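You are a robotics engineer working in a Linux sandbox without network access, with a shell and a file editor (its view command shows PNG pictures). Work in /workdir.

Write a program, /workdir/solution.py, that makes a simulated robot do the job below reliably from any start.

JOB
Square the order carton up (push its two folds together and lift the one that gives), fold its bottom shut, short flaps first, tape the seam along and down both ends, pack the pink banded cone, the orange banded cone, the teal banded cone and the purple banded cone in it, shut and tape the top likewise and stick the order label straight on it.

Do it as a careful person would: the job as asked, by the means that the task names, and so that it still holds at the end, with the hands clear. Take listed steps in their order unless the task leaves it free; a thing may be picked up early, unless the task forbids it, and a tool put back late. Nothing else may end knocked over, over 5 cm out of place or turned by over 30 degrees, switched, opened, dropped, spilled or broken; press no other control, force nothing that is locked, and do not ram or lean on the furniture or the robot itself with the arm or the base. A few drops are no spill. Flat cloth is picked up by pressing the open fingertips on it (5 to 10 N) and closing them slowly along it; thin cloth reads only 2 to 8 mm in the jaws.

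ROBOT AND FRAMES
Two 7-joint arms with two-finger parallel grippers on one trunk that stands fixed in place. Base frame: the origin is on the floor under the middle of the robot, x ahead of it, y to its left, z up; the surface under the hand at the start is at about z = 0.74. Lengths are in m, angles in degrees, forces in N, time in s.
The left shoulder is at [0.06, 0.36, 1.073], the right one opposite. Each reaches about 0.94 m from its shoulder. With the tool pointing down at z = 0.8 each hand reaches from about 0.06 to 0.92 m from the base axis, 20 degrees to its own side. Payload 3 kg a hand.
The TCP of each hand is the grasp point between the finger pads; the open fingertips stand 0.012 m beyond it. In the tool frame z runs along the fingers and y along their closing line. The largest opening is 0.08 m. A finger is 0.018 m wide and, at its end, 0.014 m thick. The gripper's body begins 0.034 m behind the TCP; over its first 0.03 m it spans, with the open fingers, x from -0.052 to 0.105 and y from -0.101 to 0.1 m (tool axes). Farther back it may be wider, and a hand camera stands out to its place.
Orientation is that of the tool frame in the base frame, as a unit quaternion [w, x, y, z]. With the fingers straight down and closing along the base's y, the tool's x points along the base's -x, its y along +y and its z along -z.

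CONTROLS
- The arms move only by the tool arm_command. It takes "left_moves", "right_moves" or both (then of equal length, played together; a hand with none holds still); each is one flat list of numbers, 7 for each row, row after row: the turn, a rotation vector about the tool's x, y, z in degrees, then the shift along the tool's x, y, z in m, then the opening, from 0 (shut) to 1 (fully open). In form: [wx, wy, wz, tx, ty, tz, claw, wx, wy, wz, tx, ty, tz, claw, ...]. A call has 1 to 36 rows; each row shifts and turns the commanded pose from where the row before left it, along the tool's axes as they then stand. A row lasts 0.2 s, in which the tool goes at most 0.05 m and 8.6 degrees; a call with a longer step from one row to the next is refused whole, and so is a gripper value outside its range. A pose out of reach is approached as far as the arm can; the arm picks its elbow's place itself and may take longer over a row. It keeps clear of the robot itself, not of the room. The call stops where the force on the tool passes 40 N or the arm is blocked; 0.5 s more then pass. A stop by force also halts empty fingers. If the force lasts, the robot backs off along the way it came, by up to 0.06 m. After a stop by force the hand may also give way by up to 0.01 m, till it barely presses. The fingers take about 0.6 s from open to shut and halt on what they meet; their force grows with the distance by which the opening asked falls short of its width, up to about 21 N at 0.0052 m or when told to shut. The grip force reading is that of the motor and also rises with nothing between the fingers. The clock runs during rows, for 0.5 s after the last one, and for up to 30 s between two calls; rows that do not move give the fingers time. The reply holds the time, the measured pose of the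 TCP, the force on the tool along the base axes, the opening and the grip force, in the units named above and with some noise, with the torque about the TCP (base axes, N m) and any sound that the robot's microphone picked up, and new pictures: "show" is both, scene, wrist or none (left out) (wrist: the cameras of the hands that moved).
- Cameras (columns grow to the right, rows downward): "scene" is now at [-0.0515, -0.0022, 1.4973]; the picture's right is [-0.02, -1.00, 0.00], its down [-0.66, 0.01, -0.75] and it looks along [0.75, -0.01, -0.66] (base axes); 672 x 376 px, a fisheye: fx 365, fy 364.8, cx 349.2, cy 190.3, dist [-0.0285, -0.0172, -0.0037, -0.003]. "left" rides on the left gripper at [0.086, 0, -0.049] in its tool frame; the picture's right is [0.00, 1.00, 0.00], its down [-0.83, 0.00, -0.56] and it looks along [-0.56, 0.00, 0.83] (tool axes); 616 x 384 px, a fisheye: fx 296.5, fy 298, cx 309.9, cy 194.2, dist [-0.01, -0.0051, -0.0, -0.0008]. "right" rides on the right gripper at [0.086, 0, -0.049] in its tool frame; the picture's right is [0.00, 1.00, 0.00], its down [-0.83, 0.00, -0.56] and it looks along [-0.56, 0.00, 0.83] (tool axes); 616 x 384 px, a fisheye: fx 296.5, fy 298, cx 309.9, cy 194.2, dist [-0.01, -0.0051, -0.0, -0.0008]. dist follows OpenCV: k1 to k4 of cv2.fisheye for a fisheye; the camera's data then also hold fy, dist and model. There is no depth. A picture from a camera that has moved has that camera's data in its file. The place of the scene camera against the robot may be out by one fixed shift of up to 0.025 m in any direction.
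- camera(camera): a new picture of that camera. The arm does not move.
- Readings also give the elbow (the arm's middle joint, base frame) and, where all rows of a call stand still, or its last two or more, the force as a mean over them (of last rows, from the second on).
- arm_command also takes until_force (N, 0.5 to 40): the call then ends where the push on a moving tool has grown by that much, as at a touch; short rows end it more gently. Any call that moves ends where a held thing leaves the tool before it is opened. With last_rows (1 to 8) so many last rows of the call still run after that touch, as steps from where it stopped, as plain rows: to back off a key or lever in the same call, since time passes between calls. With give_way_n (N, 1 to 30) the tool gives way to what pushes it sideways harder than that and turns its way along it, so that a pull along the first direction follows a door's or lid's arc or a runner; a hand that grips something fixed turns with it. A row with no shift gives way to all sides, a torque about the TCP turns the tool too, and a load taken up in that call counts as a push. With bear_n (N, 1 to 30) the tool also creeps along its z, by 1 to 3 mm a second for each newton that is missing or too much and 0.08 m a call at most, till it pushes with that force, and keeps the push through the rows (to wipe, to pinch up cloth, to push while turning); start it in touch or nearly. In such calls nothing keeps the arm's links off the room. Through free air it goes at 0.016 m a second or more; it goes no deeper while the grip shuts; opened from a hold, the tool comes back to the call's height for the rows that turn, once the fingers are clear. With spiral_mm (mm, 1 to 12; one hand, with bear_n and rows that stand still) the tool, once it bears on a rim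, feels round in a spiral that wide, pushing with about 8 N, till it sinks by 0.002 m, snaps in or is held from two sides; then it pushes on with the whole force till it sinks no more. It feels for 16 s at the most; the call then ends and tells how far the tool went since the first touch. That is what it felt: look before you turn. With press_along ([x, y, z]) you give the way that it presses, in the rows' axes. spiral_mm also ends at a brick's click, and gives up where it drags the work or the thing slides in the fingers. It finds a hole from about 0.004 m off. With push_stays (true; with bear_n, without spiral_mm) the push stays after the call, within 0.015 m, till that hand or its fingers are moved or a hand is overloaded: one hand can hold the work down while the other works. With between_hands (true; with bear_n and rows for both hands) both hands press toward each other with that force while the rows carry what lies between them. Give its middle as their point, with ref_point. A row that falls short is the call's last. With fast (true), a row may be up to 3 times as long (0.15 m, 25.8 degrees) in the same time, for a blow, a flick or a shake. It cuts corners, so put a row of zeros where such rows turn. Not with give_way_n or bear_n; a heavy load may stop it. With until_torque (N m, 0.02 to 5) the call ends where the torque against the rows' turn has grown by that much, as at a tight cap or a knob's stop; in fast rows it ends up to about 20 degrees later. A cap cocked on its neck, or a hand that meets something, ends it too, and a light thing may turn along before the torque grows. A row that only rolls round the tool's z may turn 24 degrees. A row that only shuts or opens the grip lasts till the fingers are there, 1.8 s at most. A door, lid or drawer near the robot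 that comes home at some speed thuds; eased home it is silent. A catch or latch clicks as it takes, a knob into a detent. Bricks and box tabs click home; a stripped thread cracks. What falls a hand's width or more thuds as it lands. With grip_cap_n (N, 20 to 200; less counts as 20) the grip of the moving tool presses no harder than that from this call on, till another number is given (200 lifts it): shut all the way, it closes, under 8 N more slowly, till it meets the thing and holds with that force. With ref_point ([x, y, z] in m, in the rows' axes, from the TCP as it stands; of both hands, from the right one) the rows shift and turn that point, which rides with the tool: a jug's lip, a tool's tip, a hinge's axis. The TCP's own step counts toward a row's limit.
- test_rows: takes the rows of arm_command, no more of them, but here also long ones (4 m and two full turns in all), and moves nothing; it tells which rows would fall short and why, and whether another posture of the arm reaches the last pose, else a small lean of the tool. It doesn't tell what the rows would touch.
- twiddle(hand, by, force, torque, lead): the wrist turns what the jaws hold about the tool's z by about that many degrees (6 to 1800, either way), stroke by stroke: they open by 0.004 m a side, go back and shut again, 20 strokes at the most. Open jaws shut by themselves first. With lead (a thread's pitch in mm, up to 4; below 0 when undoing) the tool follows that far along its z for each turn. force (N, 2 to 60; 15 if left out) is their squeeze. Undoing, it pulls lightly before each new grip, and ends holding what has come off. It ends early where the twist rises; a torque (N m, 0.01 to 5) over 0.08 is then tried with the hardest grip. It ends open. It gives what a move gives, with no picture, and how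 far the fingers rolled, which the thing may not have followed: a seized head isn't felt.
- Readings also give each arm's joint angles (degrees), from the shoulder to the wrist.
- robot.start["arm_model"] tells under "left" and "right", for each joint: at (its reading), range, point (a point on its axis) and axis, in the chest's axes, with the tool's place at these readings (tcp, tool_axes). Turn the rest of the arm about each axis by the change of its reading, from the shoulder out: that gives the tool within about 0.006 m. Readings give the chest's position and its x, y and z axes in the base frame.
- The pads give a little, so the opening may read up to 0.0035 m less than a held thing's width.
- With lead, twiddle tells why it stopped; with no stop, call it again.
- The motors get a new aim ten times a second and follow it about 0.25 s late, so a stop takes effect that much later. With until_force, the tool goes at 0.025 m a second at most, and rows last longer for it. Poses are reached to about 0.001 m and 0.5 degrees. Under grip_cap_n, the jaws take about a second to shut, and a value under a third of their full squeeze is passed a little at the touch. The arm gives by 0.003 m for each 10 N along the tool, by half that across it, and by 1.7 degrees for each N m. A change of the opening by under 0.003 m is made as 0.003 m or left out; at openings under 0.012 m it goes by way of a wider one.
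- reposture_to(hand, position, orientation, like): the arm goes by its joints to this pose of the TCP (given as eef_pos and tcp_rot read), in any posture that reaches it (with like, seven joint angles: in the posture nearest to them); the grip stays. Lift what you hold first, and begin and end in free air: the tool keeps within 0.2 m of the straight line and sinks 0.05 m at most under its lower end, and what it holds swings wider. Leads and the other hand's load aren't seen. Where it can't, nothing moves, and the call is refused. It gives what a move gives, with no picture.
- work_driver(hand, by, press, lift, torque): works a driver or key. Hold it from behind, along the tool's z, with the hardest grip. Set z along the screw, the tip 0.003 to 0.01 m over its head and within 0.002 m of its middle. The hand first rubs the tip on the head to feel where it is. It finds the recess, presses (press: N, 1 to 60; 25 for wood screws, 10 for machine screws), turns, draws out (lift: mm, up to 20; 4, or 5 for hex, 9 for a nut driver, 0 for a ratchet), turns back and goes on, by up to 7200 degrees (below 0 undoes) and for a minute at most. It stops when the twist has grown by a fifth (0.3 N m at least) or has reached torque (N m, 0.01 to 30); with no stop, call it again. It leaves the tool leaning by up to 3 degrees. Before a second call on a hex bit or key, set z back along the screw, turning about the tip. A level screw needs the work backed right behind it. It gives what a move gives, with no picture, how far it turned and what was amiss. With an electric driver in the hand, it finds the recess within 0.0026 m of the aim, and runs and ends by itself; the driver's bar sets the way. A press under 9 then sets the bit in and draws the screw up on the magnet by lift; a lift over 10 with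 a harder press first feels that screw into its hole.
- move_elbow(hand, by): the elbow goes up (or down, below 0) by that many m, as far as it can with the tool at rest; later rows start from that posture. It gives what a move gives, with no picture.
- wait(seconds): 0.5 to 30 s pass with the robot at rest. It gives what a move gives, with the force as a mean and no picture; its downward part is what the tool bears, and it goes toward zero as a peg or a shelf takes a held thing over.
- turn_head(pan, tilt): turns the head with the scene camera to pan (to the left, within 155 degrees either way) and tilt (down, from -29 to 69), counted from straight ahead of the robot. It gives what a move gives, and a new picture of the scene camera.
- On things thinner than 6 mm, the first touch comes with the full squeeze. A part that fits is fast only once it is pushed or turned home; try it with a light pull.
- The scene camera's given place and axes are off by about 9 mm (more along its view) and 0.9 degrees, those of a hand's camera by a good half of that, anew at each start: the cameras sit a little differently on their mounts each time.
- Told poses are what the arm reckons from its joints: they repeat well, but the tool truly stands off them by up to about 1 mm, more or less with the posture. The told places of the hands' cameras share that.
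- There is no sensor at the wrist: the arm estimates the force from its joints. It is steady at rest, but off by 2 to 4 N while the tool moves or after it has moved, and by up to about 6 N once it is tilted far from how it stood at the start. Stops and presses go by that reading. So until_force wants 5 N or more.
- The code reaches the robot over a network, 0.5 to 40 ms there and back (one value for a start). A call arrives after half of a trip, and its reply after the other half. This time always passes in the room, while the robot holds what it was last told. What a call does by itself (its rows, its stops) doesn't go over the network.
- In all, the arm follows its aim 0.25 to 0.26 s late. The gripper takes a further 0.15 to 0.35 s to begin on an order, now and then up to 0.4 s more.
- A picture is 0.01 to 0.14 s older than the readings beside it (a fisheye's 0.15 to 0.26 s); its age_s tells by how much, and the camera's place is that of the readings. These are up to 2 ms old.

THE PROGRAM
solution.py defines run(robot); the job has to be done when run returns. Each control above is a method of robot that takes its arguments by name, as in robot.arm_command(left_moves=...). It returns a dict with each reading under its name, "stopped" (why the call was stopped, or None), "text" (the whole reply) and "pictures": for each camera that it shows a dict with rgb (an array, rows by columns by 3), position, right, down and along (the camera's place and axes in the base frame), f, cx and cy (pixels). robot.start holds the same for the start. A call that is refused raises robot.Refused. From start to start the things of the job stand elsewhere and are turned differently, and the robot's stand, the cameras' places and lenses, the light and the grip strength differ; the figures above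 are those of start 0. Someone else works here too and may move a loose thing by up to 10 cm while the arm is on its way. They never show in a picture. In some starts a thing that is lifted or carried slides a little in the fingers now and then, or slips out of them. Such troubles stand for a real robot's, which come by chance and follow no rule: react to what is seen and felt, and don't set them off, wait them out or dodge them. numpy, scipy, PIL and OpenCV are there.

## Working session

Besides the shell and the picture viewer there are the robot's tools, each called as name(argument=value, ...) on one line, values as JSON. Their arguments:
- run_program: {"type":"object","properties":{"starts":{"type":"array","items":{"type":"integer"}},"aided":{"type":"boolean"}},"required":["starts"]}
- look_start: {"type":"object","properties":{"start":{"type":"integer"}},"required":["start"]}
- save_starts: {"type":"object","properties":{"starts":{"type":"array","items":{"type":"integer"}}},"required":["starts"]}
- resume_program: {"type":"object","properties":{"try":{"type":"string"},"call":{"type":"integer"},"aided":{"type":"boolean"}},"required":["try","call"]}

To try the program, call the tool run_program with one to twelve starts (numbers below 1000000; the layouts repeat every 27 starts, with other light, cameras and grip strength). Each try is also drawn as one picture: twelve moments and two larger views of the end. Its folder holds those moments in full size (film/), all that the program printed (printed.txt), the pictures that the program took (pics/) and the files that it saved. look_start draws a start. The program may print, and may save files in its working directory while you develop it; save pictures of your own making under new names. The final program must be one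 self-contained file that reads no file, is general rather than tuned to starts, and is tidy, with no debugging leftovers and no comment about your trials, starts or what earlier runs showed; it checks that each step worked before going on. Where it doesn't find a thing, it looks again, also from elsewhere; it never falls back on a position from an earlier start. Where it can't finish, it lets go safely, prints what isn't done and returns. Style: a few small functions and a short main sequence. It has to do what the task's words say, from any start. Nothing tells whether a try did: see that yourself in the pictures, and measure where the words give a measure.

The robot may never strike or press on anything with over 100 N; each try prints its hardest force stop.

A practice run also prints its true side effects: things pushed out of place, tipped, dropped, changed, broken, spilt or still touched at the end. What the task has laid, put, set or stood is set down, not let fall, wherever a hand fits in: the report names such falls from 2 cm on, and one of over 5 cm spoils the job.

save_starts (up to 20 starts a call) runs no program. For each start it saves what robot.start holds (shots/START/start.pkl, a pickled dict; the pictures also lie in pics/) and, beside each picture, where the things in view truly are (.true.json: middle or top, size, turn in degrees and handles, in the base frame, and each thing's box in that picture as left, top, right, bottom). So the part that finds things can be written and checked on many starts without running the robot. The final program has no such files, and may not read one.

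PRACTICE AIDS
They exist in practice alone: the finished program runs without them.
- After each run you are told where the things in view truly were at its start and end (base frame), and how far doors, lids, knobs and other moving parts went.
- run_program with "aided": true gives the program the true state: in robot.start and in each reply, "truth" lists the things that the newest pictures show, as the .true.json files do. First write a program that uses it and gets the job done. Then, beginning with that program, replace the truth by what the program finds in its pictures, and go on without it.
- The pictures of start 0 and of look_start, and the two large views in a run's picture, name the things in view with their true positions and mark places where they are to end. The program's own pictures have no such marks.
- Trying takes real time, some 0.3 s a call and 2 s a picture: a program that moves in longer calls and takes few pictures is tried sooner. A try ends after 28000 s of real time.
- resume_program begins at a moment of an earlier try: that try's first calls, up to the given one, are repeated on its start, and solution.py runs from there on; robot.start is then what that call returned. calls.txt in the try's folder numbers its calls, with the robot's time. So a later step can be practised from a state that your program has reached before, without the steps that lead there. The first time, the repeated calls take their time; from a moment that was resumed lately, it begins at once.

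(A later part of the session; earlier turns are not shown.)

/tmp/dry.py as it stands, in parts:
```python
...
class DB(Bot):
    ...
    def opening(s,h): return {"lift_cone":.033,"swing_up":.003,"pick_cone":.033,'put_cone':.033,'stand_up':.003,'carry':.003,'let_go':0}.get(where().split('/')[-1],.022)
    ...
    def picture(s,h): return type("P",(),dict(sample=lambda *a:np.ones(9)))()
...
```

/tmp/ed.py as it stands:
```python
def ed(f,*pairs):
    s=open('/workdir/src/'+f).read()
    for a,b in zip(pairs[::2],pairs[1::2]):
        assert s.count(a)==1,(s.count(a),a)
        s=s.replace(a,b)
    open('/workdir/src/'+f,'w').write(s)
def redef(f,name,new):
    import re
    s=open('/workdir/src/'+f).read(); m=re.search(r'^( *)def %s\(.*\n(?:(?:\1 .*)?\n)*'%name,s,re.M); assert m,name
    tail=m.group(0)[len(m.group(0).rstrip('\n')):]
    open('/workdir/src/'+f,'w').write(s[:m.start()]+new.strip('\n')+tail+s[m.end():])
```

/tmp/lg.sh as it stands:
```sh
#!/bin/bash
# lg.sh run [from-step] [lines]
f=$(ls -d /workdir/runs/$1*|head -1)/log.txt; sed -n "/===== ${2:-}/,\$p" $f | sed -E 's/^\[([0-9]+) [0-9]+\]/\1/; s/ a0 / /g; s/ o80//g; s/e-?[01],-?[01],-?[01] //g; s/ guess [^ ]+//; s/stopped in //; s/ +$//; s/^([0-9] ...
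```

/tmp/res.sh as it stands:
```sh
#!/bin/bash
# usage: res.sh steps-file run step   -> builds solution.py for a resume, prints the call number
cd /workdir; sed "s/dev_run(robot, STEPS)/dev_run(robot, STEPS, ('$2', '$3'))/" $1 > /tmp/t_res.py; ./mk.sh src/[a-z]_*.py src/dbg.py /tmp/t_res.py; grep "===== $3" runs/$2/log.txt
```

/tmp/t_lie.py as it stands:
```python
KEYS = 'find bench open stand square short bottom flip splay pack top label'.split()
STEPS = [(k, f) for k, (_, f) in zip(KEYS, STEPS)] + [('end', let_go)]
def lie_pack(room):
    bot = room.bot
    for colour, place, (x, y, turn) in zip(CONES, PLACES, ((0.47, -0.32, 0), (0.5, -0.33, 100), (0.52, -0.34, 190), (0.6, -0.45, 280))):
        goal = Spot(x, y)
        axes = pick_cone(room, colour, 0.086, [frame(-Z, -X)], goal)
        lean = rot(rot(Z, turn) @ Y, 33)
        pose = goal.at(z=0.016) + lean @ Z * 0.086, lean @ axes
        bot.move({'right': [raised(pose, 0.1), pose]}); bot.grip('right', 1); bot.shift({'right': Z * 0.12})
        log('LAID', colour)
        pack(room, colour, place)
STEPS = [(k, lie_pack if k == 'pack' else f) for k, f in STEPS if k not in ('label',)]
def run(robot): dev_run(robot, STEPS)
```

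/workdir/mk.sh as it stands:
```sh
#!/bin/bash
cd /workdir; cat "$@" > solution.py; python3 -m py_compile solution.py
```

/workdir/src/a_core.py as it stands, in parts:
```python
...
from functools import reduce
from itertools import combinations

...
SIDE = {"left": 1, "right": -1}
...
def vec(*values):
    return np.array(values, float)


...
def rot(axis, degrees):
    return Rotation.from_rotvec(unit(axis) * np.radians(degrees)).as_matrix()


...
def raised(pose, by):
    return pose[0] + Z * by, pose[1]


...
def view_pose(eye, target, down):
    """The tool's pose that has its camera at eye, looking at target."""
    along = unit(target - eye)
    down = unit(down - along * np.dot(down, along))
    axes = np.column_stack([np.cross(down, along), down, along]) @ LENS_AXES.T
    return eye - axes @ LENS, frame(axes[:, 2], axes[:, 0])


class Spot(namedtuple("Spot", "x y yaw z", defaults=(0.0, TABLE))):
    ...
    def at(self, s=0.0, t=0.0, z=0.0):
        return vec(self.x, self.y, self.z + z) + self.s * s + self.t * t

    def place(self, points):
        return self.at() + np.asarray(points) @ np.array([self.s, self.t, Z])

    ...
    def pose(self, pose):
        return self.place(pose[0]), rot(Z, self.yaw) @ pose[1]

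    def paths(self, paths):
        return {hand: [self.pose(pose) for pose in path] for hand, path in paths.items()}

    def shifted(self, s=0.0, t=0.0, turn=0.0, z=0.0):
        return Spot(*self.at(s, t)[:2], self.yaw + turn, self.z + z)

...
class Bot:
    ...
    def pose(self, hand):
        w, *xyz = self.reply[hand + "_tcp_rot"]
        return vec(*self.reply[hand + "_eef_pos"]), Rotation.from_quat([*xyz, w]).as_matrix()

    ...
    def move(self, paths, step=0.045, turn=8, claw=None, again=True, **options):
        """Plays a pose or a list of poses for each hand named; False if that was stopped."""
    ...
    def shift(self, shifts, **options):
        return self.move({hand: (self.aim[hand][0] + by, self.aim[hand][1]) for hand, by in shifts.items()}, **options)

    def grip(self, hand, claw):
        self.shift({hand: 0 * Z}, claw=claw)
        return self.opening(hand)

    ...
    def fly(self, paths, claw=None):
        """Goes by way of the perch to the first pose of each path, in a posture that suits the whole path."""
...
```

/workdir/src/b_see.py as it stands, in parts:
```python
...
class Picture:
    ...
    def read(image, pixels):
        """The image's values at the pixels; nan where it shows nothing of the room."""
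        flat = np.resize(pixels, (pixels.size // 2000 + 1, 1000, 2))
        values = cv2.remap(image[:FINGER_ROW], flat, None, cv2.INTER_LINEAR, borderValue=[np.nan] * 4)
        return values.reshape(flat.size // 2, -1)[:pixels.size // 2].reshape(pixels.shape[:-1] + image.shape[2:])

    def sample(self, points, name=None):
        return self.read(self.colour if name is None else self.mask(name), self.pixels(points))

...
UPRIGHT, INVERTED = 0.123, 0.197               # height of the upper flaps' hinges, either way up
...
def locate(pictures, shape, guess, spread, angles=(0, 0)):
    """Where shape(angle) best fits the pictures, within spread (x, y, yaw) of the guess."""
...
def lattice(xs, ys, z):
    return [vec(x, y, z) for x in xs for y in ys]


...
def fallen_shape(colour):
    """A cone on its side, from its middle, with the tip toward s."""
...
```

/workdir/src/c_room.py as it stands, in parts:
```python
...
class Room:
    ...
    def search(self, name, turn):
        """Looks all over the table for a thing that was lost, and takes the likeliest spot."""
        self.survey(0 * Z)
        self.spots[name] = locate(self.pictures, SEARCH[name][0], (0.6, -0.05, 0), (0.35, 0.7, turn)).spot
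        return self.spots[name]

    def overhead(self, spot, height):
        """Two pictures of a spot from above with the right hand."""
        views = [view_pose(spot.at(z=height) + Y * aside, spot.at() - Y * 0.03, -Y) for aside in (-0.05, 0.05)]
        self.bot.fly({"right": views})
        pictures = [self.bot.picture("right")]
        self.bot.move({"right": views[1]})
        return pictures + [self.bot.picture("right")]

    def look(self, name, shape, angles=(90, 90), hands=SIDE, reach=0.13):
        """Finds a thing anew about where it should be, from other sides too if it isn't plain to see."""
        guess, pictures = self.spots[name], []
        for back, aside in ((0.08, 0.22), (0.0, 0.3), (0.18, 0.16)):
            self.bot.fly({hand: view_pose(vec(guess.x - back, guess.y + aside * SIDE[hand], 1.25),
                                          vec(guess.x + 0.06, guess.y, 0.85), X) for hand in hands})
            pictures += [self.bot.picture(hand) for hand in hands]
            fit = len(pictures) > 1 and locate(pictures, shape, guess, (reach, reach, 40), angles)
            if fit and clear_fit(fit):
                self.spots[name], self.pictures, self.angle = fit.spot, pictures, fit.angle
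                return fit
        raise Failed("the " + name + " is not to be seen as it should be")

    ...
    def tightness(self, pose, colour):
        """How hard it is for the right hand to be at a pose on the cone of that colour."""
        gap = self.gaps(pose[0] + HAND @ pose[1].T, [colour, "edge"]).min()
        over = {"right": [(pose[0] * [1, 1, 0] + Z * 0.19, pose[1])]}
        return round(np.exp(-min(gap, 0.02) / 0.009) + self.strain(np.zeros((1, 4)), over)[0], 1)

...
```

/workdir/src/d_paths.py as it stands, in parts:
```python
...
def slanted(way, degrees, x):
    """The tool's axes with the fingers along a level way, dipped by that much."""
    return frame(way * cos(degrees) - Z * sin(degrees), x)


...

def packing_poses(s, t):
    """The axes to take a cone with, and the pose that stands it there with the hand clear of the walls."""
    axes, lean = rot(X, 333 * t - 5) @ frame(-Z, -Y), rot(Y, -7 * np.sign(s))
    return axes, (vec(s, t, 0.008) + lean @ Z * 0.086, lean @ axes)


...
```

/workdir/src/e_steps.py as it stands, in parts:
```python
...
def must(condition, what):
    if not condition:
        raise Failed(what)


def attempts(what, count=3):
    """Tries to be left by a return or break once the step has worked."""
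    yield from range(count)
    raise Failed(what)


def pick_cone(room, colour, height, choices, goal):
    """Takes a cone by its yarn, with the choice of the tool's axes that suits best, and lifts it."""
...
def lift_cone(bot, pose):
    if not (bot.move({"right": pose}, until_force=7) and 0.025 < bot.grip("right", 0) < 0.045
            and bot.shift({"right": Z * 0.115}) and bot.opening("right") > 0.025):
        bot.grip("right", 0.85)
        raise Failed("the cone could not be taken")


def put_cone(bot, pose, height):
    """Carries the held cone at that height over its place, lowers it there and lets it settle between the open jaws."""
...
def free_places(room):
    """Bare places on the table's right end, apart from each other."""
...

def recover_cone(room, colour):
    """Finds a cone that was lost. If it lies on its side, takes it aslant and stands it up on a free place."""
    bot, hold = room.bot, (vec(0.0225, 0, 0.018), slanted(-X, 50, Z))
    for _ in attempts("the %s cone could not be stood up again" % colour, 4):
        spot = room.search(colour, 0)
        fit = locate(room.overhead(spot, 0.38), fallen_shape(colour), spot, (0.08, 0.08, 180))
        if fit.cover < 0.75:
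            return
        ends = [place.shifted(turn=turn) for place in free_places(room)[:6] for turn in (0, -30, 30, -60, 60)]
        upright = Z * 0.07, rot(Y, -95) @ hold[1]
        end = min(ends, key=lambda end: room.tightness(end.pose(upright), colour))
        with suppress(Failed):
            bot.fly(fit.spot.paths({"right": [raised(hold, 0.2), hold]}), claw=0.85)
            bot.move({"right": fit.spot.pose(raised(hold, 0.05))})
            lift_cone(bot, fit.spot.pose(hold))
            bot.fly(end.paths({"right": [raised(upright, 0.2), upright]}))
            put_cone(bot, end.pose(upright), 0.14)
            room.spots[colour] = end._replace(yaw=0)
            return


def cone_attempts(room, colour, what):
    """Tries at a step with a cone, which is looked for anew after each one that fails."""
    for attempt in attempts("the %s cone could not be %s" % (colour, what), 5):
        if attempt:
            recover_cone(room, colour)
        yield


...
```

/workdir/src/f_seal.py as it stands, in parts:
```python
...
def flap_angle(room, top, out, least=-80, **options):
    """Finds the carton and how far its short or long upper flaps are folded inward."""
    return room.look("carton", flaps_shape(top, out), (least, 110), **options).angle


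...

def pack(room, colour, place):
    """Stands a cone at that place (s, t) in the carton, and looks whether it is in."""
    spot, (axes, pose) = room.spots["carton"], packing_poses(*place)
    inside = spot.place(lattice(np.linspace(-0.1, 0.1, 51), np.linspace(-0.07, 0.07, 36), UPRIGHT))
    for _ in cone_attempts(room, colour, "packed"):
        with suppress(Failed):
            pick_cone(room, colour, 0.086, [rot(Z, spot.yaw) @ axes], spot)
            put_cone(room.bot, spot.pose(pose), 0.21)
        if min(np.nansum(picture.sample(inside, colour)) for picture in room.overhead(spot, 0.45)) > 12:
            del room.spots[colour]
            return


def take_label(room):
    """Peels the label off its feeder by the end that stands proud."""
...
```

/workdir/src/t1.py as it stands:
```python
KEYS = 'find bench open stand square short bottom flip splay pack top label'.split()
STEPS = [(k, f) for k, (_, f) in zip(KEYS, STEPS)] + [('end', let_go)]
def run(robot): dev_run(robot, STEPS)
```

```bash
cd /workdir; python3 - <<'E'
exec(open('/tmp/ed.py').read())
redef('e_steps.py','recover_cone','''def recover_cone(room, colour):
    """Finds a cone that was lost. If it lies on its side, takes it aslant and stands it up on a free place."""
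    bot = room.bot
    for attempt in attempts("the %s cone could not be stood up again" % colour, 4):
        spot = room.search(colour, 0)
        lying, _, cover, _ = locate(room.overhead(spot, 0.38), fallen_shape(colour), spot, (0.08, 0.08, 180))
        if cover < 0.75:
            return
        choices = [fallen_poses(*way) for way in product((0.0225, 0), (50, 70, 85), (0, -25, 25))]
        hold, upright = min(choices, key=lambda poses: room.tightness(lying.pose(poses[0]), colour))
        ends = [place.shifted(turn=turn) for place in free_places(room)[:6] for turn in (0, -30, 30, -60, 60)]
        end = min(ends, key=lambda end: room.tightness(end.pose(upright), colour))
        with suppress(Failed):
            bot.fly(lying.paths({"right": [raised(hold, 0.2), hold]}), claw=0.85)
            bot.move({"right": lying.pose(raised(hold, 0.09))})
            lift_cone(bot, lying.pose(raised(hold, 0.004 * attempt)))
            bot.fly(end.paths({"right": [raised(upright, 0.2), upright]}))
            put_cone(bot, end.pose(upright), 0.14)
            room.spots[colour] = end._replace(yaw=0)
            return
''')
ed('d_paths.py','''def packing_poses(s, t):''','''def fallen_poses(s, dip, skew):
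    """The pose to take a lying cone by at s along it, and the one that then stands it up."""
    axes = slanted(-X, dip, Z)
    return (vec(s, 0, 0.018), rot(Z, skew) @ axes), (Z * (0.0475 + s), rot(Y, -95) @ axes)


def packing_poses(s, t):''')
ed('a_core.py','from itertools import combinations','from itertools import combinations, product')
ed('c_room.py','''            self.bot.fly({hand: view_pose(vec(guess.x - back, guess.y + aside * SIDE[hand], 1.25),
''','''            self.bot.fly({hand: view_pose(vec(guess.x - back, np.clip(guess.y + aside * SIDE[hand], -0.55, 0.55), 1.25),
''')
E
sed -i "s/        log('LAID', colour)/        log('LAID', colour); recover_cone(room, colour)/" /tmp/t_lie.py; /tmp/res.sh /tmp/t_lie.py 090_start231 pack
```

```text
===== pack after call 394
```

resume_program(try="090_start231", call=394, aided=true)

```text
start 231: the program ran to its end; ended at 1324 s after 440 calls; force stops 1, the hardest at 40 N; side effects: order cone is still touched; order cone was dropped, not set down; orange banded cone was let fall 8 cm into its place; picture: runs/092_start231/film.png
truly, at the start (base frame, m): pink banded cone middle [0.478, -0.234, 0.787], turned -130.0 degrees; order carton inside top [0.516, 0.137, 0.818], turned -88.0 degrees; orange banded cone middle [0.562, -0.394, 0.787], turned -152.0 degrees; teal banded cone middle [0.733, -0.346, 0.787], turned 143.0 degrees; purple banded cone middle [0.771, -0.168, 0.787], turned 122.0 degrees; order label middle [0.612, -0.196, 0.815], turned -113.0 degrees; order carton back bottom flap middle [0.477, -0.014, 0.751], turned to 0.0 degrees (shut 90.0, open 0.0); order carton front bottom flap middle [0.472, 0.135, 0.742], turned to 0.0 degrees (shut 90.0, open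 0.0); order carton left bottom flap middle [0.474, 0.166, 0.748], turned to 0.0 degrees (shut 90.0, open 0.0); order carton right bottom flap middle [0.482, -0.044, 0.744], turned to -0.0 degrees (shut 90.0, open 0.0); label feeder middle [0.636, -0.207, 0.777], turned -113.0 degrees; order carton back wall middle [0.576, -0.011, 0.751], turned to 178.0 degrees (shut 90.0, open 0.0); order carton left wall middle [0.569, 0.169, 0.748], turned to 2.0 degrees (shut 90.0, open 0.0); order carton right wall middle [0.577, -0.041, 0.744], turned to 2.0 degrees (shut 90.0, open 0.0); order carton back top flap middle [0.675, -0.007, 0.751], turned to 0.0 degrees (shut 90.0, open 0.0); order carton left top flap middle [0.664, 0.173, 0.748], turned to 0.0 degrees (shut 90.0, open 0.0)
truly, at the end (base frame, m): order carton middle [0.49, 0.085, 0.802], turned 3.0 degrees; pink banded cone middle [0.501, 0.02, 0.791], turned 163.0 degrees; orange banded cone middle [0.499, -0.534, 0.758], turned 164.0 degrees; teal banded cone middle [0.535, -0.581, 0.788], turned 142.0 degrees; purple banded cone middle [0.715, -0.469, 0.787], turned 122.0 degrees; order label middle [0.612, -0.196, 0.815], turned -113.0 degrees; label feeder middle [0.636, -0.207, 0.777], turned -113.0 degrees; red tape gun middle [0.589, 0.338, 0.769], turned 6.0 degrees; order carton back top flap middle [0.493, -0.097, 0.888], turned to -49.4 degrees (shut 90.0, open 0.0); order carton front top flap middle [0.488, 0.114, 0.889], turned to -47.9 degrees (shut 90.0, open 0.0)
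truly, parts that move: order carton back bottom flap turns from 90 (shut) to 0 (open) degrees: 0 at the start, 0 to 90.1 on the way, 90 at the end; order carton front bottom flap turns from 90 (shut) to 0 (open) degrees: 0 at the start, 0 to 90.2 on the way, 90.1 at the end; order carton left bottom flap turns from 90 (shut) to 0 (open) degrees: 0 at the start, 0 to 89.9 on the way, 89.8 at the end; order carton right bottom flap turns from 90 (shut) to 0 (open) degrees: -0 at the start, -0 to 89.9 on the way, 89.8 at the end; order carton back wall turns from 90 (shut) to 0 (open) degrees: 178 at the start, 87.6 to 178 on the way, 87.6 at the end; order carton left wall turns from 90 (shut) to 0 (open) degrees: 2 at the start, 2 to 92.4 on the way, 92.4 at the end; order carton right wall turns from 90 (shut) to 0 (open) degrees: 2 at the start, 2 to 92.4 on the way, 92.4 at the end; order carton back top flap turns from 90 (shut) to 0 (open) degrees: 0 at the start, -65.7 to 0 on the way, -49.4 at the end
FAILED pack Failed('the orange cone could not be stood up again')
```

```bash
cd /workdir; /tmp/lg.sh 092_start231 pack 300 | cut -c1-170 | grep -v SHORT | head -75
```

```text
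===== pack after call 394
398 pick_cone/approach | r 604,-500,880 F0,0,1 o68
  fit pick_cone/approach [52] pink 605,-500,0.0 c0.80 s0.70
401 pick_cone/lift_cone | r 605,-500,826 F0,1,0 o68
402 pick_cone/lift_cone | r 605,-500,826 F0,1,-1 o33
403 pick_cone/lift_cone | r 604,-500,941 F1,-1,-1 o33
404 lie_pack | r 516,-320,828 F0,-1,1 o33
405 lie_pack | r 516,-320,828 F1,-1,1
406 lie_pack | r 517,-320,948 F0,-1,-1
LAID pink
  MOVED search/survey pink banded cone [ 605. -500.  787.   -0.    0.] [ 535. -323.  758.   -0.   95.]
  fit recover_cone/search [] pink 512,-303,0.0 c0.23 s0.32
431 recover_cone/overhead | r 511,-314,1042 F0,-1,1
  fit lie_pack/recover_cone [59, 60] pink white 532,-324,-4.0 c0.96 s0.70
437 lie_pack/recover_cone | r 531,-324,848 F0,0,0 o68
438 recover_cone/lift_cone | r 532,-324,758 F-1,-1,1 o68
439 recover_cone/lift_cone | r 532,-324,758 F0,-1,1 o41
440 recover_cone/lift_cone | r 531,-324,872 F1,1,-1 o41
REFUSED recover_cone/fly reposture_to it found no way there; nothing moved
445 recover_cone/fly | r 499,-404,1176 e54,236,188 a1 F0,1,-1 o41 !q16,-34,-21,171,2,-33,-13
445 recover_cone/fly | r 499,-404,1176 e54,236,188 a1 F0,1,-1 o41 !q16,-34,-21,171,2,-33,-13
447 put_cone | r 498,-407,1171 e53,233,243 a1 F-1,1,-1 o41 !q16,-34,-23,171,0,-32,-13
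447 put_cone | r 498,-407,1171 e53,233,243 a1 F-1,1,-1 o41 !q16,-34,-23,171,0,-32,-13
449 put_cone | r 496,-411,1163 e52,229,330 a2 F0,1,-2 o41 !q19,-34,-26,172,2,-33,-16
449 put_cone | r 496,-411,1163 e52,229,330 a2 F0,1,-2 o41 !q19,-34,-26,172,2,-33,-16
451 put_cone | r 491,-423,1146 e47,217,359 a4 F1,0,-1 o41 !q26,-37,-34,173,5,-33,-23
451 put_cone | r 491,-423,1146 e47,217,359 a4 F1,0,-1 o41 !q26,-37,-34,173,5,-33,-23
452 put_cone | r 491,-423,1146 F0,0,0 o48  heard: thud
453 put_cone | r 491,-423,1146 F0,0,0 o64
454 put_cone | r 492,-423,1286 F0,0,-2 o64
458 pick_cone/approach | r 444,-640,881 F0,0,1 o68
  MOVED pick_cone/approach pink banded cone [ 535. -323.  758.   -0.   95.] [ 479. -341.  758.    0.   95.]
  fit pick_cone/approach [61] pink 563,-727,0.0 c0.00 s0.46
  fit approach/look [62, 63] pink 469,-390,28.7 a90 c0.49 s0.44
  fit approach/look [62, 63, 64] pink 460,-392,-4.4 a90 c0.38 s0.45
481 pack/overhead | r 487,-54,1110 F2,0,0 o68
AGAIN the pink cone could not be packed
  fit recover_cone/search [] pink 478,-342,0.0 c0.42 s0.48
508 recover_cone/overhead | r 478,-353,1043 F0,-1,0
  fit cone_attempts/recover_cone [73, 74] pink white 478,-344,92.8 c0.85 s0.71
514 cone_attempts/recover_cone | r 478,-322,848 F2,1,1 o68
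515 recover_cone/lift_cone | r 477,-322,760 a1 F0,0,-1 o68 STOP row 2 (right hand): the force on the tool changed by as muc
516 recover_cone/lift_cone | r 477,-322,760 F0,0,0 o68
AGAIN the pink cone could not be stood up again
  fit recover_cone/search [] pink 478,-342,0.0 c0.49 s0.48
541 recover_cone/overhead | r 478,-354,1042 F2,0,1
  fit cone_attempts/recover_cone [81, 82] pink white 478,-344,92.6 c0.88 s0.71
547 cone_attempts/recover_cone | r 477,-322,848 F1,1,-1 o68
548 recover_cone/lift_cone | r 477,-322,762 F-1,0,0 o68
549 recover_cone/lift_cone | r 477,-322,762 F-1,0,0 o37
550 recover_cone/lift_cone | r 476,-322,877 F1,0,0 o37
REFUSED recover_cone/fly reposture_to it found no way there; nothing moved
555 put_cone | r 445,-639,950 F0,0,-1 o37
556 put_cone | r 446,-640,855 F1,1,-1 o37
557 put_cone | r 445,-640,809 F-1,1,0 o37
558 put_cone | r 444,-640,808 F-1,1,0 o48
559 put_cone | r 444,-640,808 F-1,1,0 o64
560 put_cone | r 445,-639,948 F1,0,-2 o64
564 pick_cone/approach | r 444,-640,880 F1,0,1 o68
  MOVED pick_cone/approach pink banded cone [ 479. -341.  758.    0.   95.] [ 451. -640.  787.    0.    0.]
  fit pick_cone/approach [83] pink 449,-641,0.0 c0.81 s0.67
567 pick_cone/lift_cone | r 449,-641,826 F2,0,0 o68
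568 pick_cone/lift_cone | r 449,-641,826 F2,0,0 o33
569 pick_cone/lift_cone | r 448,-640,941 F1,1,0 o33
570 put_cone | r 490,3,1044 F0,0,-1 o33
571 put_cone | r 490,4,879 F1,2,1 o33
572 put_cone | r 491,2,841 e0,-1,8 a1 F2,2,0 o33 STOP row 2 (right hand): the force on the tool changed by as muc
573 put_cone | r 491,2,841 F2,3,1 o48
574 put_cone | r 491,2,841 F2,2,2 o64
575 put_cone | r 490,1,1050 a1 F1,1,0 o64
  MOVED pack/overhead pink banded cone [ 451. -640.  787.    0.    0.] [500.  -4. 791.   0.   0.]
581 pack/overhead | r 488,-54,1110 F0,0,-1 o64
587 pick_cone/approach | r 495,-480,880 F2,0,1 o68
  fit pick_cone/approach [86] orange 494,-479,0.0 c0.67 s0.68
590 pick_cone/lift_cone | r 495,-479,825 F0,2,0 o68
```

View /workdir/runs/092_start231/film.png

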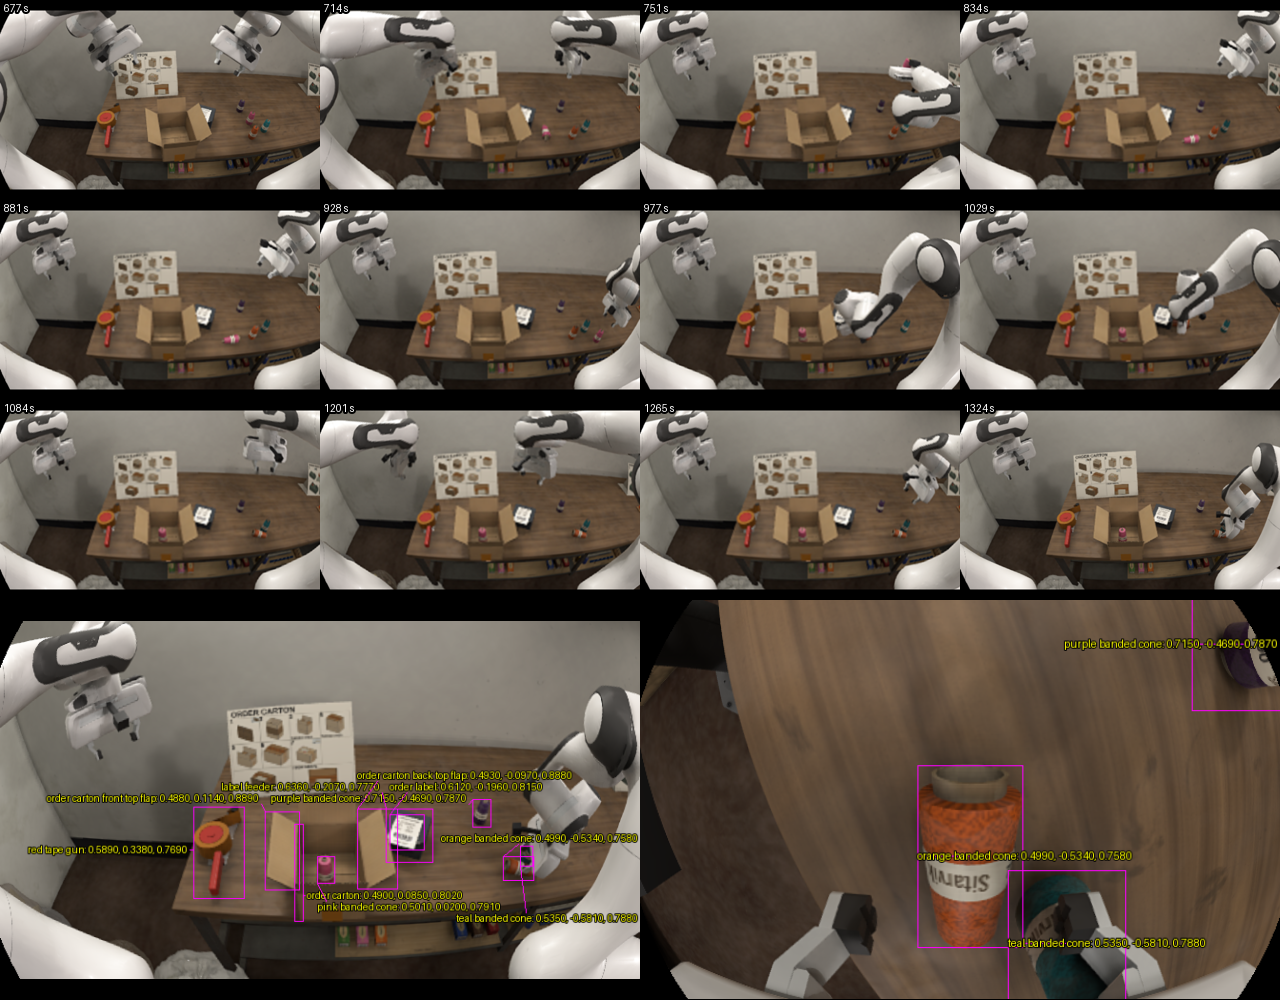

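```bash
cd /workdir; python3 - <<'E'
exec(open('/tmp/ed.py').read())
ed('e_steps.py','product((0.0225, 0), (50, 70, 85), (0, -25, 25))','product((0.0225, 0), (70, 85), (0, -25, 25))','for turn in (0, -30, 30, -60, 60)]','for turn in (75, 55, 95)]',
 'If it lies on its side, takes it aslant and stands','If it lies on its side, takes it from above and stands')
ed('d_paths.py','axes = slanted(-X, dip, Z)\n','axes = slanted(-X, dip, X)\n')
redef('e_steps.py','put_cone','''def put_cone(bot, pose, height, back=None):
    """Carries the held cone at that height over its place, lowers it there and lets it settle between the open jaws.

    If something is in the way there, it goes to the pose back instead."""
    over = raised(pose, height)
    up = raised(bot.aim["right"], over[0][2] - bot.aim["right"][0][2])
    bot.move({"right": [up, over]})
    must(bot.opening("right") > 0.025, "the cone was lost on the way")
    if bot.move({"right": raised(pose, 0.047)}):
        bot.move({"right": raised(pose, -0.001)}, until_force=6)
    if back and np.linalg.norm(bot.pose("right")[0] - pose[0]) > 0.045:
        return put_cone(bot, back, height)
    held = bot.opening("right") > 0.025
    bot.grip("right", 0.6)
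    bot.grip("right", 0.8)
    bot.shift({"right": Z * height})
    must(held, "the cone was lost on the way")
''')
redef('f_seal.py','pack','''def pack(room, colour, place):
    """Stands a cone at that place (s, t) in the carton, and looks whether it is in."""
    (axes, pose), inside = packing_poses(*place), lattice(np.linspace(-0.1, 0.1, 51), np.linspace(-0.07, 0.07, 36), UPRIGHT)
    for attempt in cone_attempts(room, colour, "packed"):
        if attempt:
            flap_angle(room, UPRIGHT, Y)
        spot = room.spots["carton"]
        with suppress(Failed):
            held = pick_cone(room, colour, 0.086, [rot(Z, spot.yaw) @ axes], spot)
            put_cone(room.bot, spot.pose(pose), 0.21, back=(room.spots[colour].at(z=0.086), held))
        if min(np.nansum(picture.sample(spot.place(inside), colour)) for picture in room.overhead(spot, 0.45)) > 12:
            del room.spots[colour]
            return
''')
ed('e_steps.py','''            recover_cone(room, colour)
        yield
''','''            recover_cone(room, colour)
        yield attempt
''')
E
/tmp/res.sh /tmp/t_lie.py 090_start231 pack
```

```text
===== pack after call 394
```

resume_program(try="090_start231", call=394, aided=true)

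```text
start 231: the program ran to its end; ended at 1522 s after 510 calls; force stops 6, the hardest at 59 N; side effects: order carton back top is still touched; order carton front top is still touched; order cone was dropped, not set down; teal banded cone was let fall 5 cm into its place; picture: runs/093_start231/film.png
truly, at the start (base frame, m): pink banded cone middle [0.478, -0.234, 0.787], turned -130.0 degrees; order carton inside top [0.516, 0.137, 0.818], turned -88.0 degrees; orange banded cone middle [0.562, -0.394, 0.787], turned -152.0 degrees; teal banded cone middle [0.733, -0.346, 0.787], turned 143.0 degrees; purple banded cone middle [0.771, -0.168, 0.787], turned 122.0 degrees; order label middle [0.612, -0.196, 0.815], turned -113.0 degrees; order carton back bottom flap middle [0.477, -0.014, 0.751], turned to 0.0 degrees (shut 90.0, open 0.0); order carton front bottom flap middle [0.472, 0.135, 0.742], turned to 0.0 degrees (shut 90.0, open 0.0); order carton left bottom flap middle [0.474, 0.166, 0.748], turned to 0.0 degrees (shut 90.0, open 0.0); order carton right bottom flap middle [0.482, -0.044, 0.744], turned to -0.0 degrees (shut 90.0, open 0.0); label feeder middle [0.636, -0.207, 0.777], turned -113.0 degrees; order carton back wall middle [0.576, -0.011, 0.751], turned to 178.0 degrees (shut 90.0, open 0.0); order carton left wall middle [0.569, 0.169, 0.748], turned to 2.0 degrees (shut 90.0, open 0.0); order carton right wall middle [0.577, -0.041, 0.744], turned to 2.0 degrees (shut 90.0, open 0.0); order carton back top flap middle [0.675, -0.007, 0.751], turned to 0.0 degrees (shut 90.0, open 0.0); order carton left top flap middle [0.664, 0.173, 0.748], turned to 0.0 degrees (shut 90.0, open 0.0)
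truly, at the end (base frame, m): order carton middle [0.438, 0.061, 0.802], turned 16.0 degrees; pink banded cone middle [0.474, -0.034, 0.762], turned 10.0 degrees; orange banded cone middle [0.404, -0.085, 0.793], turned -130.0 degrees; teal banded cone middle [0.53, -0.011, 0.766], turned -163.0 degrees; order label middle [0.612, -0.196, 0.815], turned -113.0 degrees; order carton back top flap middle [0.474, -0.088, 0.901], turned to 0.2 degrees (shut 90.0, open 0.0); order carton front top flap middle [0.442, 0.045, 0.898], turned to 24.9 degrees (shut 90.0, open 0.0); order carton back wall middle [0.474, -0.089, 0.802], turned to 87.5 degrees (shut 90.0, open 0.0); order carton left top flap middle [0.389, -0.035, 0.867], turned to 77.9 degrees (shut 90.0, open 0.0); order carton right top flap middle [0.521, 0.007, 0.86], turned to 88.6 degrees (shut 90.0, open 0.0); order carton right wall middle [0.559, 0.015, 0.802], turned to 92.5 degrees (shut 90.0, open 0.0); order carton left wall middle [0.353, -0.043, 0.802], turned to 92.5 degrees (shut 90.0, open 0.0); order carton back bottom flap middle [0.463, -0.052, 0.742], turned to 90.0 degrees (shut 90.0, open 0.0); order carton right bottom flap middle [0.521, 0.007, 0.745], turned to 89.7 degrees (shut 90.0, open 0.0); label feeder middle [0.636, -0.207, 0.777], turned -113.0 degrees; red tape gun middle [0.589, 0.338, 0.769], turned 6.0 degrees
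truly, parts that move: order carton back bottom flap turns from 90 (shut) to 0 (open) degrees: 0 at the start, 0 to 90.1 on the way, 90 at the end; order carton front bottom flap turns from 90 (shut) to 0 (open) degrees: 0 at the start, 0 to 90.2 on the way, 90 at the end; order carton left bottom flap turns from 90 (shut) to 0 (open) degrees: 0 at the start, 0 to 89.9 on the way, 89.7 at the end; order carton right bottom flap turns from 90 (shut) to 0 (open) degrees: -0 at the start, -0 to 89.9 on the way, 89.7 at the end; order carton back wall turns from 90 (shut) to 0 (open) degrees: 178 at the start, 87.5 to 178 on the way, 87.5 at the end; order carton left wall turns from 90 (shut) to 0 (open) degrees: 2 at the start, 2 to 92.5 on the way, 92.5 at the end; order carton right wall turns from 90 (shut) to 0 (open) degrees: 2 at the start, 2 to 92.5 on the way, 92.5 at the end; order carton back top flap turns from 90 (shut) to 0 (open) degrees: 0 at the start, -69.2 to 0.3 on the way, 0.2 at the end
FAILED top Failed('the seam could not be taped')
```

```bash
cd /workdir; /tmp/lg.sh 093_start231 pack 400 | cut -c1-150 | grep -vE "SHORT|pick_cone/|overhead \||fit .*search" | head -90
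```

```text
===== pack after call 394
404 lie_pack | r 517,-320,829 F0,-1,1 o33
405 lie_pack | r 516,-320,828 F0,-1,1
406 lie_pack | r 517,-320,948 F0,0,1
LAID pink
  MOVED search/survey pink banded cone [ 605. -500.  787.   -0.    0.] [ 535. -324.  758.   -0.   95.]
  fit lie_pack/recover_cone [59, 60] pink white 532,-325,-4.3 c0.95 s0.70
437 lie_pack/recover_cone | r 554,-327,848 F-1,1,2 o68
438 recover_cone/lift_cone | r 554,-328,765 e0,0,7 F2,1,1 o68 STOP row 2 (right hand): the force on the tool changed by as muc
439 recover_cone/lift_cone | r 554,-327,765 F2,1,1 o68
AGAIN the pink cone could not be stood up again
  fit lie_pack/recover_cone [67, 68] pink white 532,-325,-4.3 c0.98 s0.70
470 lie_pack/recover_cone | r 555,-327,848 F2,0,0 o68
471 recover_cone/lift_cone | r 554,-328,766 e-1,0,4 F1,0,2 o68 STOP row 2 (right hand): the force on the tool changed by as muc
472 recover_cone/lift_cone | r 554,-328,766 F1,0,2 o68
AGAIN the pink cone could not be stood up again
  fit lie_pack/recover_cone [75, 76] pink white 532,-325,-4.4 c0.99 s0.69
503 lie_pack/recover_cone | r 555,-326,848 F0,2,2 o68
504 recover_cone/lift_cone | r 555,-327,766 F0,0,0 o68
505 recover_cone/lift_cone | r 554,-327,766 F0,0,0 o35
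506 recover_cone/lift_cone | r 555,-328,882 F1,2,-1 o35
510 put_cone | r 445,-640,950 F0,-1,0 o35
511 put_cone | r 444,-641,857 F0,0,-3 o35
512 put_cone | r 444,-640,809 F1,0,-2 o35
513 put_cone | r 444,-640,809 F1,0,-1 o48
514 put_cone | r 444,-640,809 F1,0,-1 o64
515 put_cone | r 444,-640,949 F-2,0,-3 o64
528 put_cone | r 490,3,1043 F1,2,0 o33
529 put_cone | r 489,3,880 F0,0,0 o33
530 put_cone | r 490,4,832 F2,1,-3 o33
531 put_cone | r 490,4,832 F1,1,-2 o48
532 put_cone | r 490,4,832 F1,1,-2 o64
533 put_cone | r 489,4,1042 F1,2,-1 o64
  MOVED pack/overhead pink banded cone [ 443. -631.  787.   -0.    0.] [495.   4. 793.  -0.   7.]
551 lie_pack | r 492,-284,828 F0,0,0 o33
552 lie_pack | r 493,-284,828 F0,-1,0
553 lie_pack | r 493,-284,948 F1,0,-1
LAID orange
  MOVED search/survey pink banded cone [495.   4. 793.  -0.   7.] [501.  58. 793.  -0.   7.]
  MOVED search/survey orange banded cone [ 495. -479.  787.   -0.    0.] [ 494. -262.  758.   -0.   95.]
  fit lie_pack/recover_cone [88, 89] orange white 493,-266,102.4 c0.92 s0.72
584 lie_pack/recover_cone | r 493,-265,848 F1,0,0 o68
585 recover_cone/lift_cone | r 492,-266,758 F1,0,0 o68
586 recover_cone/lift_cone | r 492,-266,758 F0,0,0 o40
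587 recover_cone/lift_cone | r 492,-266,873 F1,2,-2 o40
591 put_cone | r 524,-469,927 F-1,1,-3 o40
592 put_cone | r 524,-470,852 e-1,0,18 F-1,1,-2 o40 !q-33,34,-6,131,88,94,14 STOP row 3 (right hand): the force on the tool passed its limit
593 put_cone | r 524,-470,853 F0,1,-2 o48
594 put_cone | r 524,-470,853 F0,1,-2 o63
595 put_cone | r 524,-470,993 F0,1,-3 o63
605 put_cone | r 475,-30,1043 F0,2,-1 o33
606 put_cone | r 475,-30,880 F1,0,0 o33
607 put_cone | r 475,-30,842 e0,0,9 F-1,0,2 o33 STOP row 2 (right hand): the force on the tool changed by as muc
608 put_cone | r 475,-30,841 F0,-1,3 o48
609 put_cone | r 476,-30,841 F0,-1,4 o64
610 put_cone | r 475,-30,1050 a1 F0,0,1 o64
  MOVED pack/overhead pink banded cone [504.  64. 793.  -0.   7.] [501.  76. 793.  -0.   7.]
  MOVED pack/overhead orange banded cone [ 527. -472.  787.    0.    0.] [474. -24. 793.   0.  10.]
628 lie_pack | r 473,-347,828 F0,2,0 o32
629 lie_pack | r 474,-348,829 F0,2,0
630 lie_pack | r 474,-348,948 F0,1,-1
LAID teal
  MOVED search/survey teal banded cone [ 536. -580.  787.    0.    0.] [ 457. -360.  758.    0.   95.]
  fit lie_pack/recover_cone [100, 101] teal white 458,-360,-164.1 c0.98 s0.74
661 lie_pack/recover_cone | r 436,-366,848 F0,0,1 o68
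662 recover_cone/lift_cone | r 437,-366,758 F1,1,0 o68
663 recover_cone/lift_cone | r 437,-366,758 F1,1,-1 o36
664 recover_cone/lift_cone | r 436,-366,873 F2,0,-1 o36
668 put_cone | r 524,-470,950 F1,0,-1 o36
669 put_cone | r 524,-470,857 F0,-1,-1 o36
670 put_cone | r 524,-470,810 F0,1,3 o36
671 put_cone | r 524,-470,810 F1,0,-1 o49
672 put_cone | r 524,-470,810 F1,0,-1 o64
673 put_cone | r 524,-470,950 F-1,1,-1 o64
683 put_cone | r 498,-59,1043 F2,0,-2 o32
684 put_cone | r 498,-59,880 F1,0,0 o32
685 put_cone | r 498,-59,856 e-1,0,23 F1,2,-1 o32 !q17,19,19,130,-34,35,-34 STOP row 2 (right hand): the force on the tool changed by as muc
686 put_cone | r 498,-59,856 F1,2,0 o48
687 put_cone | r 498,-59,856 F1,2,0 o64
688 put_cone | r 499,-59,1066 F2,2,0 o64
  MOVED pack/overhead pink banded cone [501.  76. 793.  -0.   7.] [490. -81. 762.   0.  95.]
  MOVED pack/overhead orange banded cone [474. -24. 793.   0.  10.] [ 469. -122.  795.   -0.    0.]
  MOVED pack/overhead teal banded cone [ 524. -468.  787.    0.    0.] [554. -37. 767.  -0.  95.]
706 lie_pack | r 609,-496,829 F0,1,0 o33
707 lie_pack | r 608,-496,828 F1,0,1
708 lie_pack | r 608,-496,948 F0,0,2
LAID purple
  MOVED search/survey purple banded cone [ 715. -469.  787.    0.    0.] [ 615. -514.  758.   -0.   95.]
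  fit lie_pack/recover_cone [112, 113] purple white 613,-514,-77.6 c0.84 s0.71
739 lie_pack/recover_cone | r 618,-536,848 F0,0,0 o68
```

View /workdir/runs/093_start231/film.png

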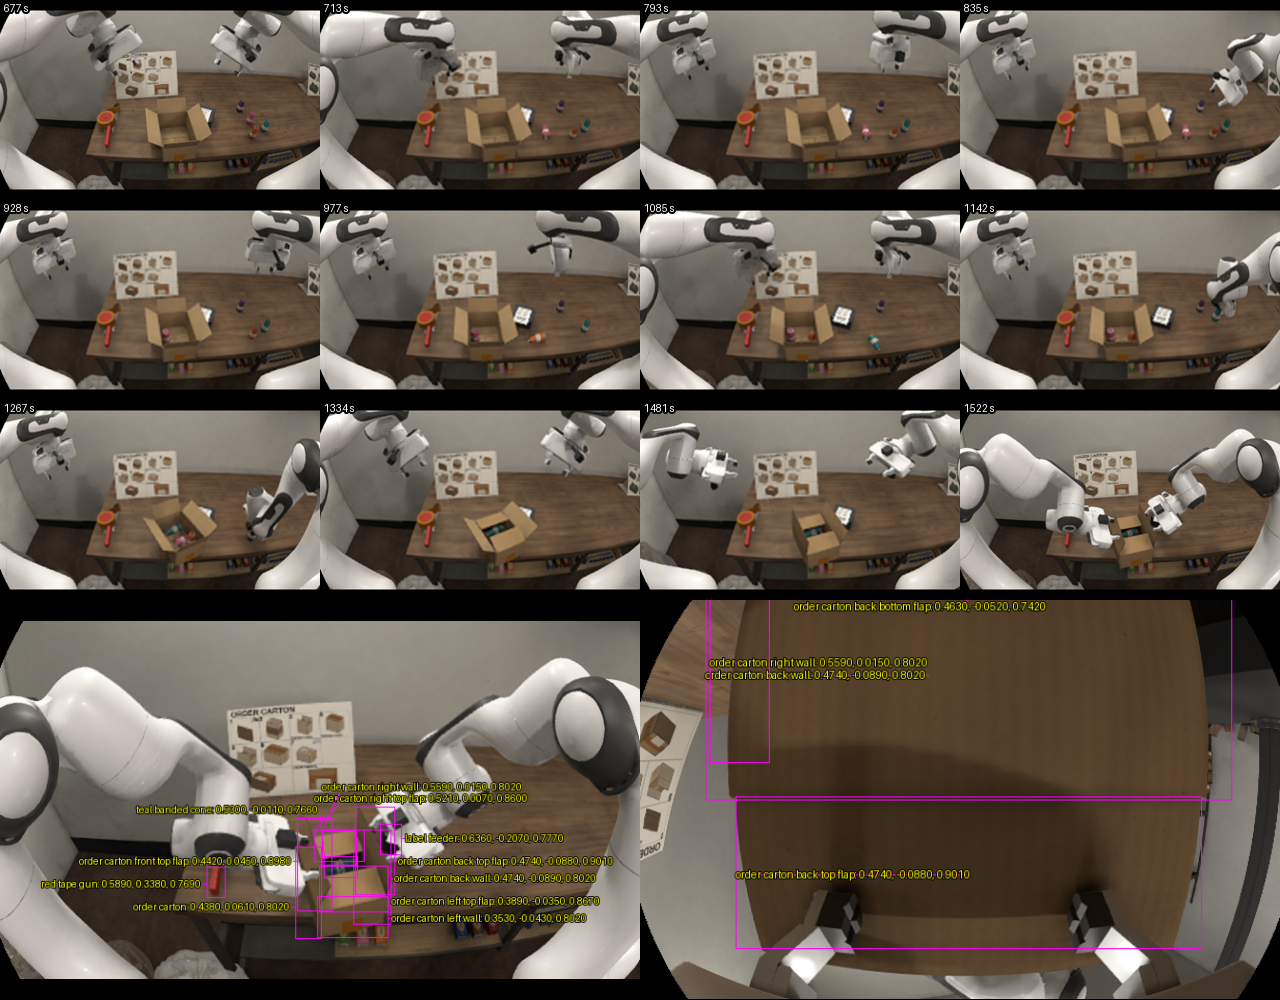

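```bash
cd /workdir; python3 - <<'E'
exec(open('/tmp/ed.py').read())
ed('e_steps.py','product((0.0225, 0), (70, 85), (0, -25, 25))','product((70, 82), (0, -25, 25))',
'''        end = min(ends, key=lambda end: room.tightness(end.pose(upright), colour))
''','''        end = min(ends, key=lambda end: sum(room.tightness(end.shifted(s).pose(upright), colour) for s in (-0.03, 0, 0.03)))
''')
redef('d_paths.py','fallen_poses','''def fallen_poses(dip, skew):
    """The pose to take a lying cone by, and the one that then stands it up."""
    axes = slanted(-X, dip, X)
    return (vec(0.0225, 0, 0.018), rot(Z, skew) @ axes), (Z * 0.07, rot(Y, -95) @ axes)
''')
E
for r in runs/0[5-9]*_start*; do [ -f $r/log.txt ] && grep -E "held thing left" $r/log.txt | grep -vE "cone" | sed "s|^|${r#runs/} |" | cut -c1-170; done | head -30; ls -d runs/0[7-9]*_start* | wc -l
```

```text
087_start172 [259 437] fly/clear | l 505,284,1175 e5,14,-5 a0 F1,-2,0 o0 !q2,-25,7,130,1,66,-164 STOP stopped in row 6 (left hand): the held thing left the tool; the comm
088_start191 [257 444] seal/take_gun | l 576,415,857 e1,0,-13 a0 F0,1,0 o0 STOP stopped in row 5 (left hand): the held thing left the tool; the comman
088_start193 [382 618] put_gun/fly | l 599,255,1070 e0,0,0 a0 F0,-1,-2 o0 STOP stopped in row 4 (left hand): the held thing left the tool; the comman heard: thud
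74
```

```bash
cd /workdir; ./mk.sh src/[a-z]_*.py src/dbg.py src/t1.py
```

```text
(no output)
```

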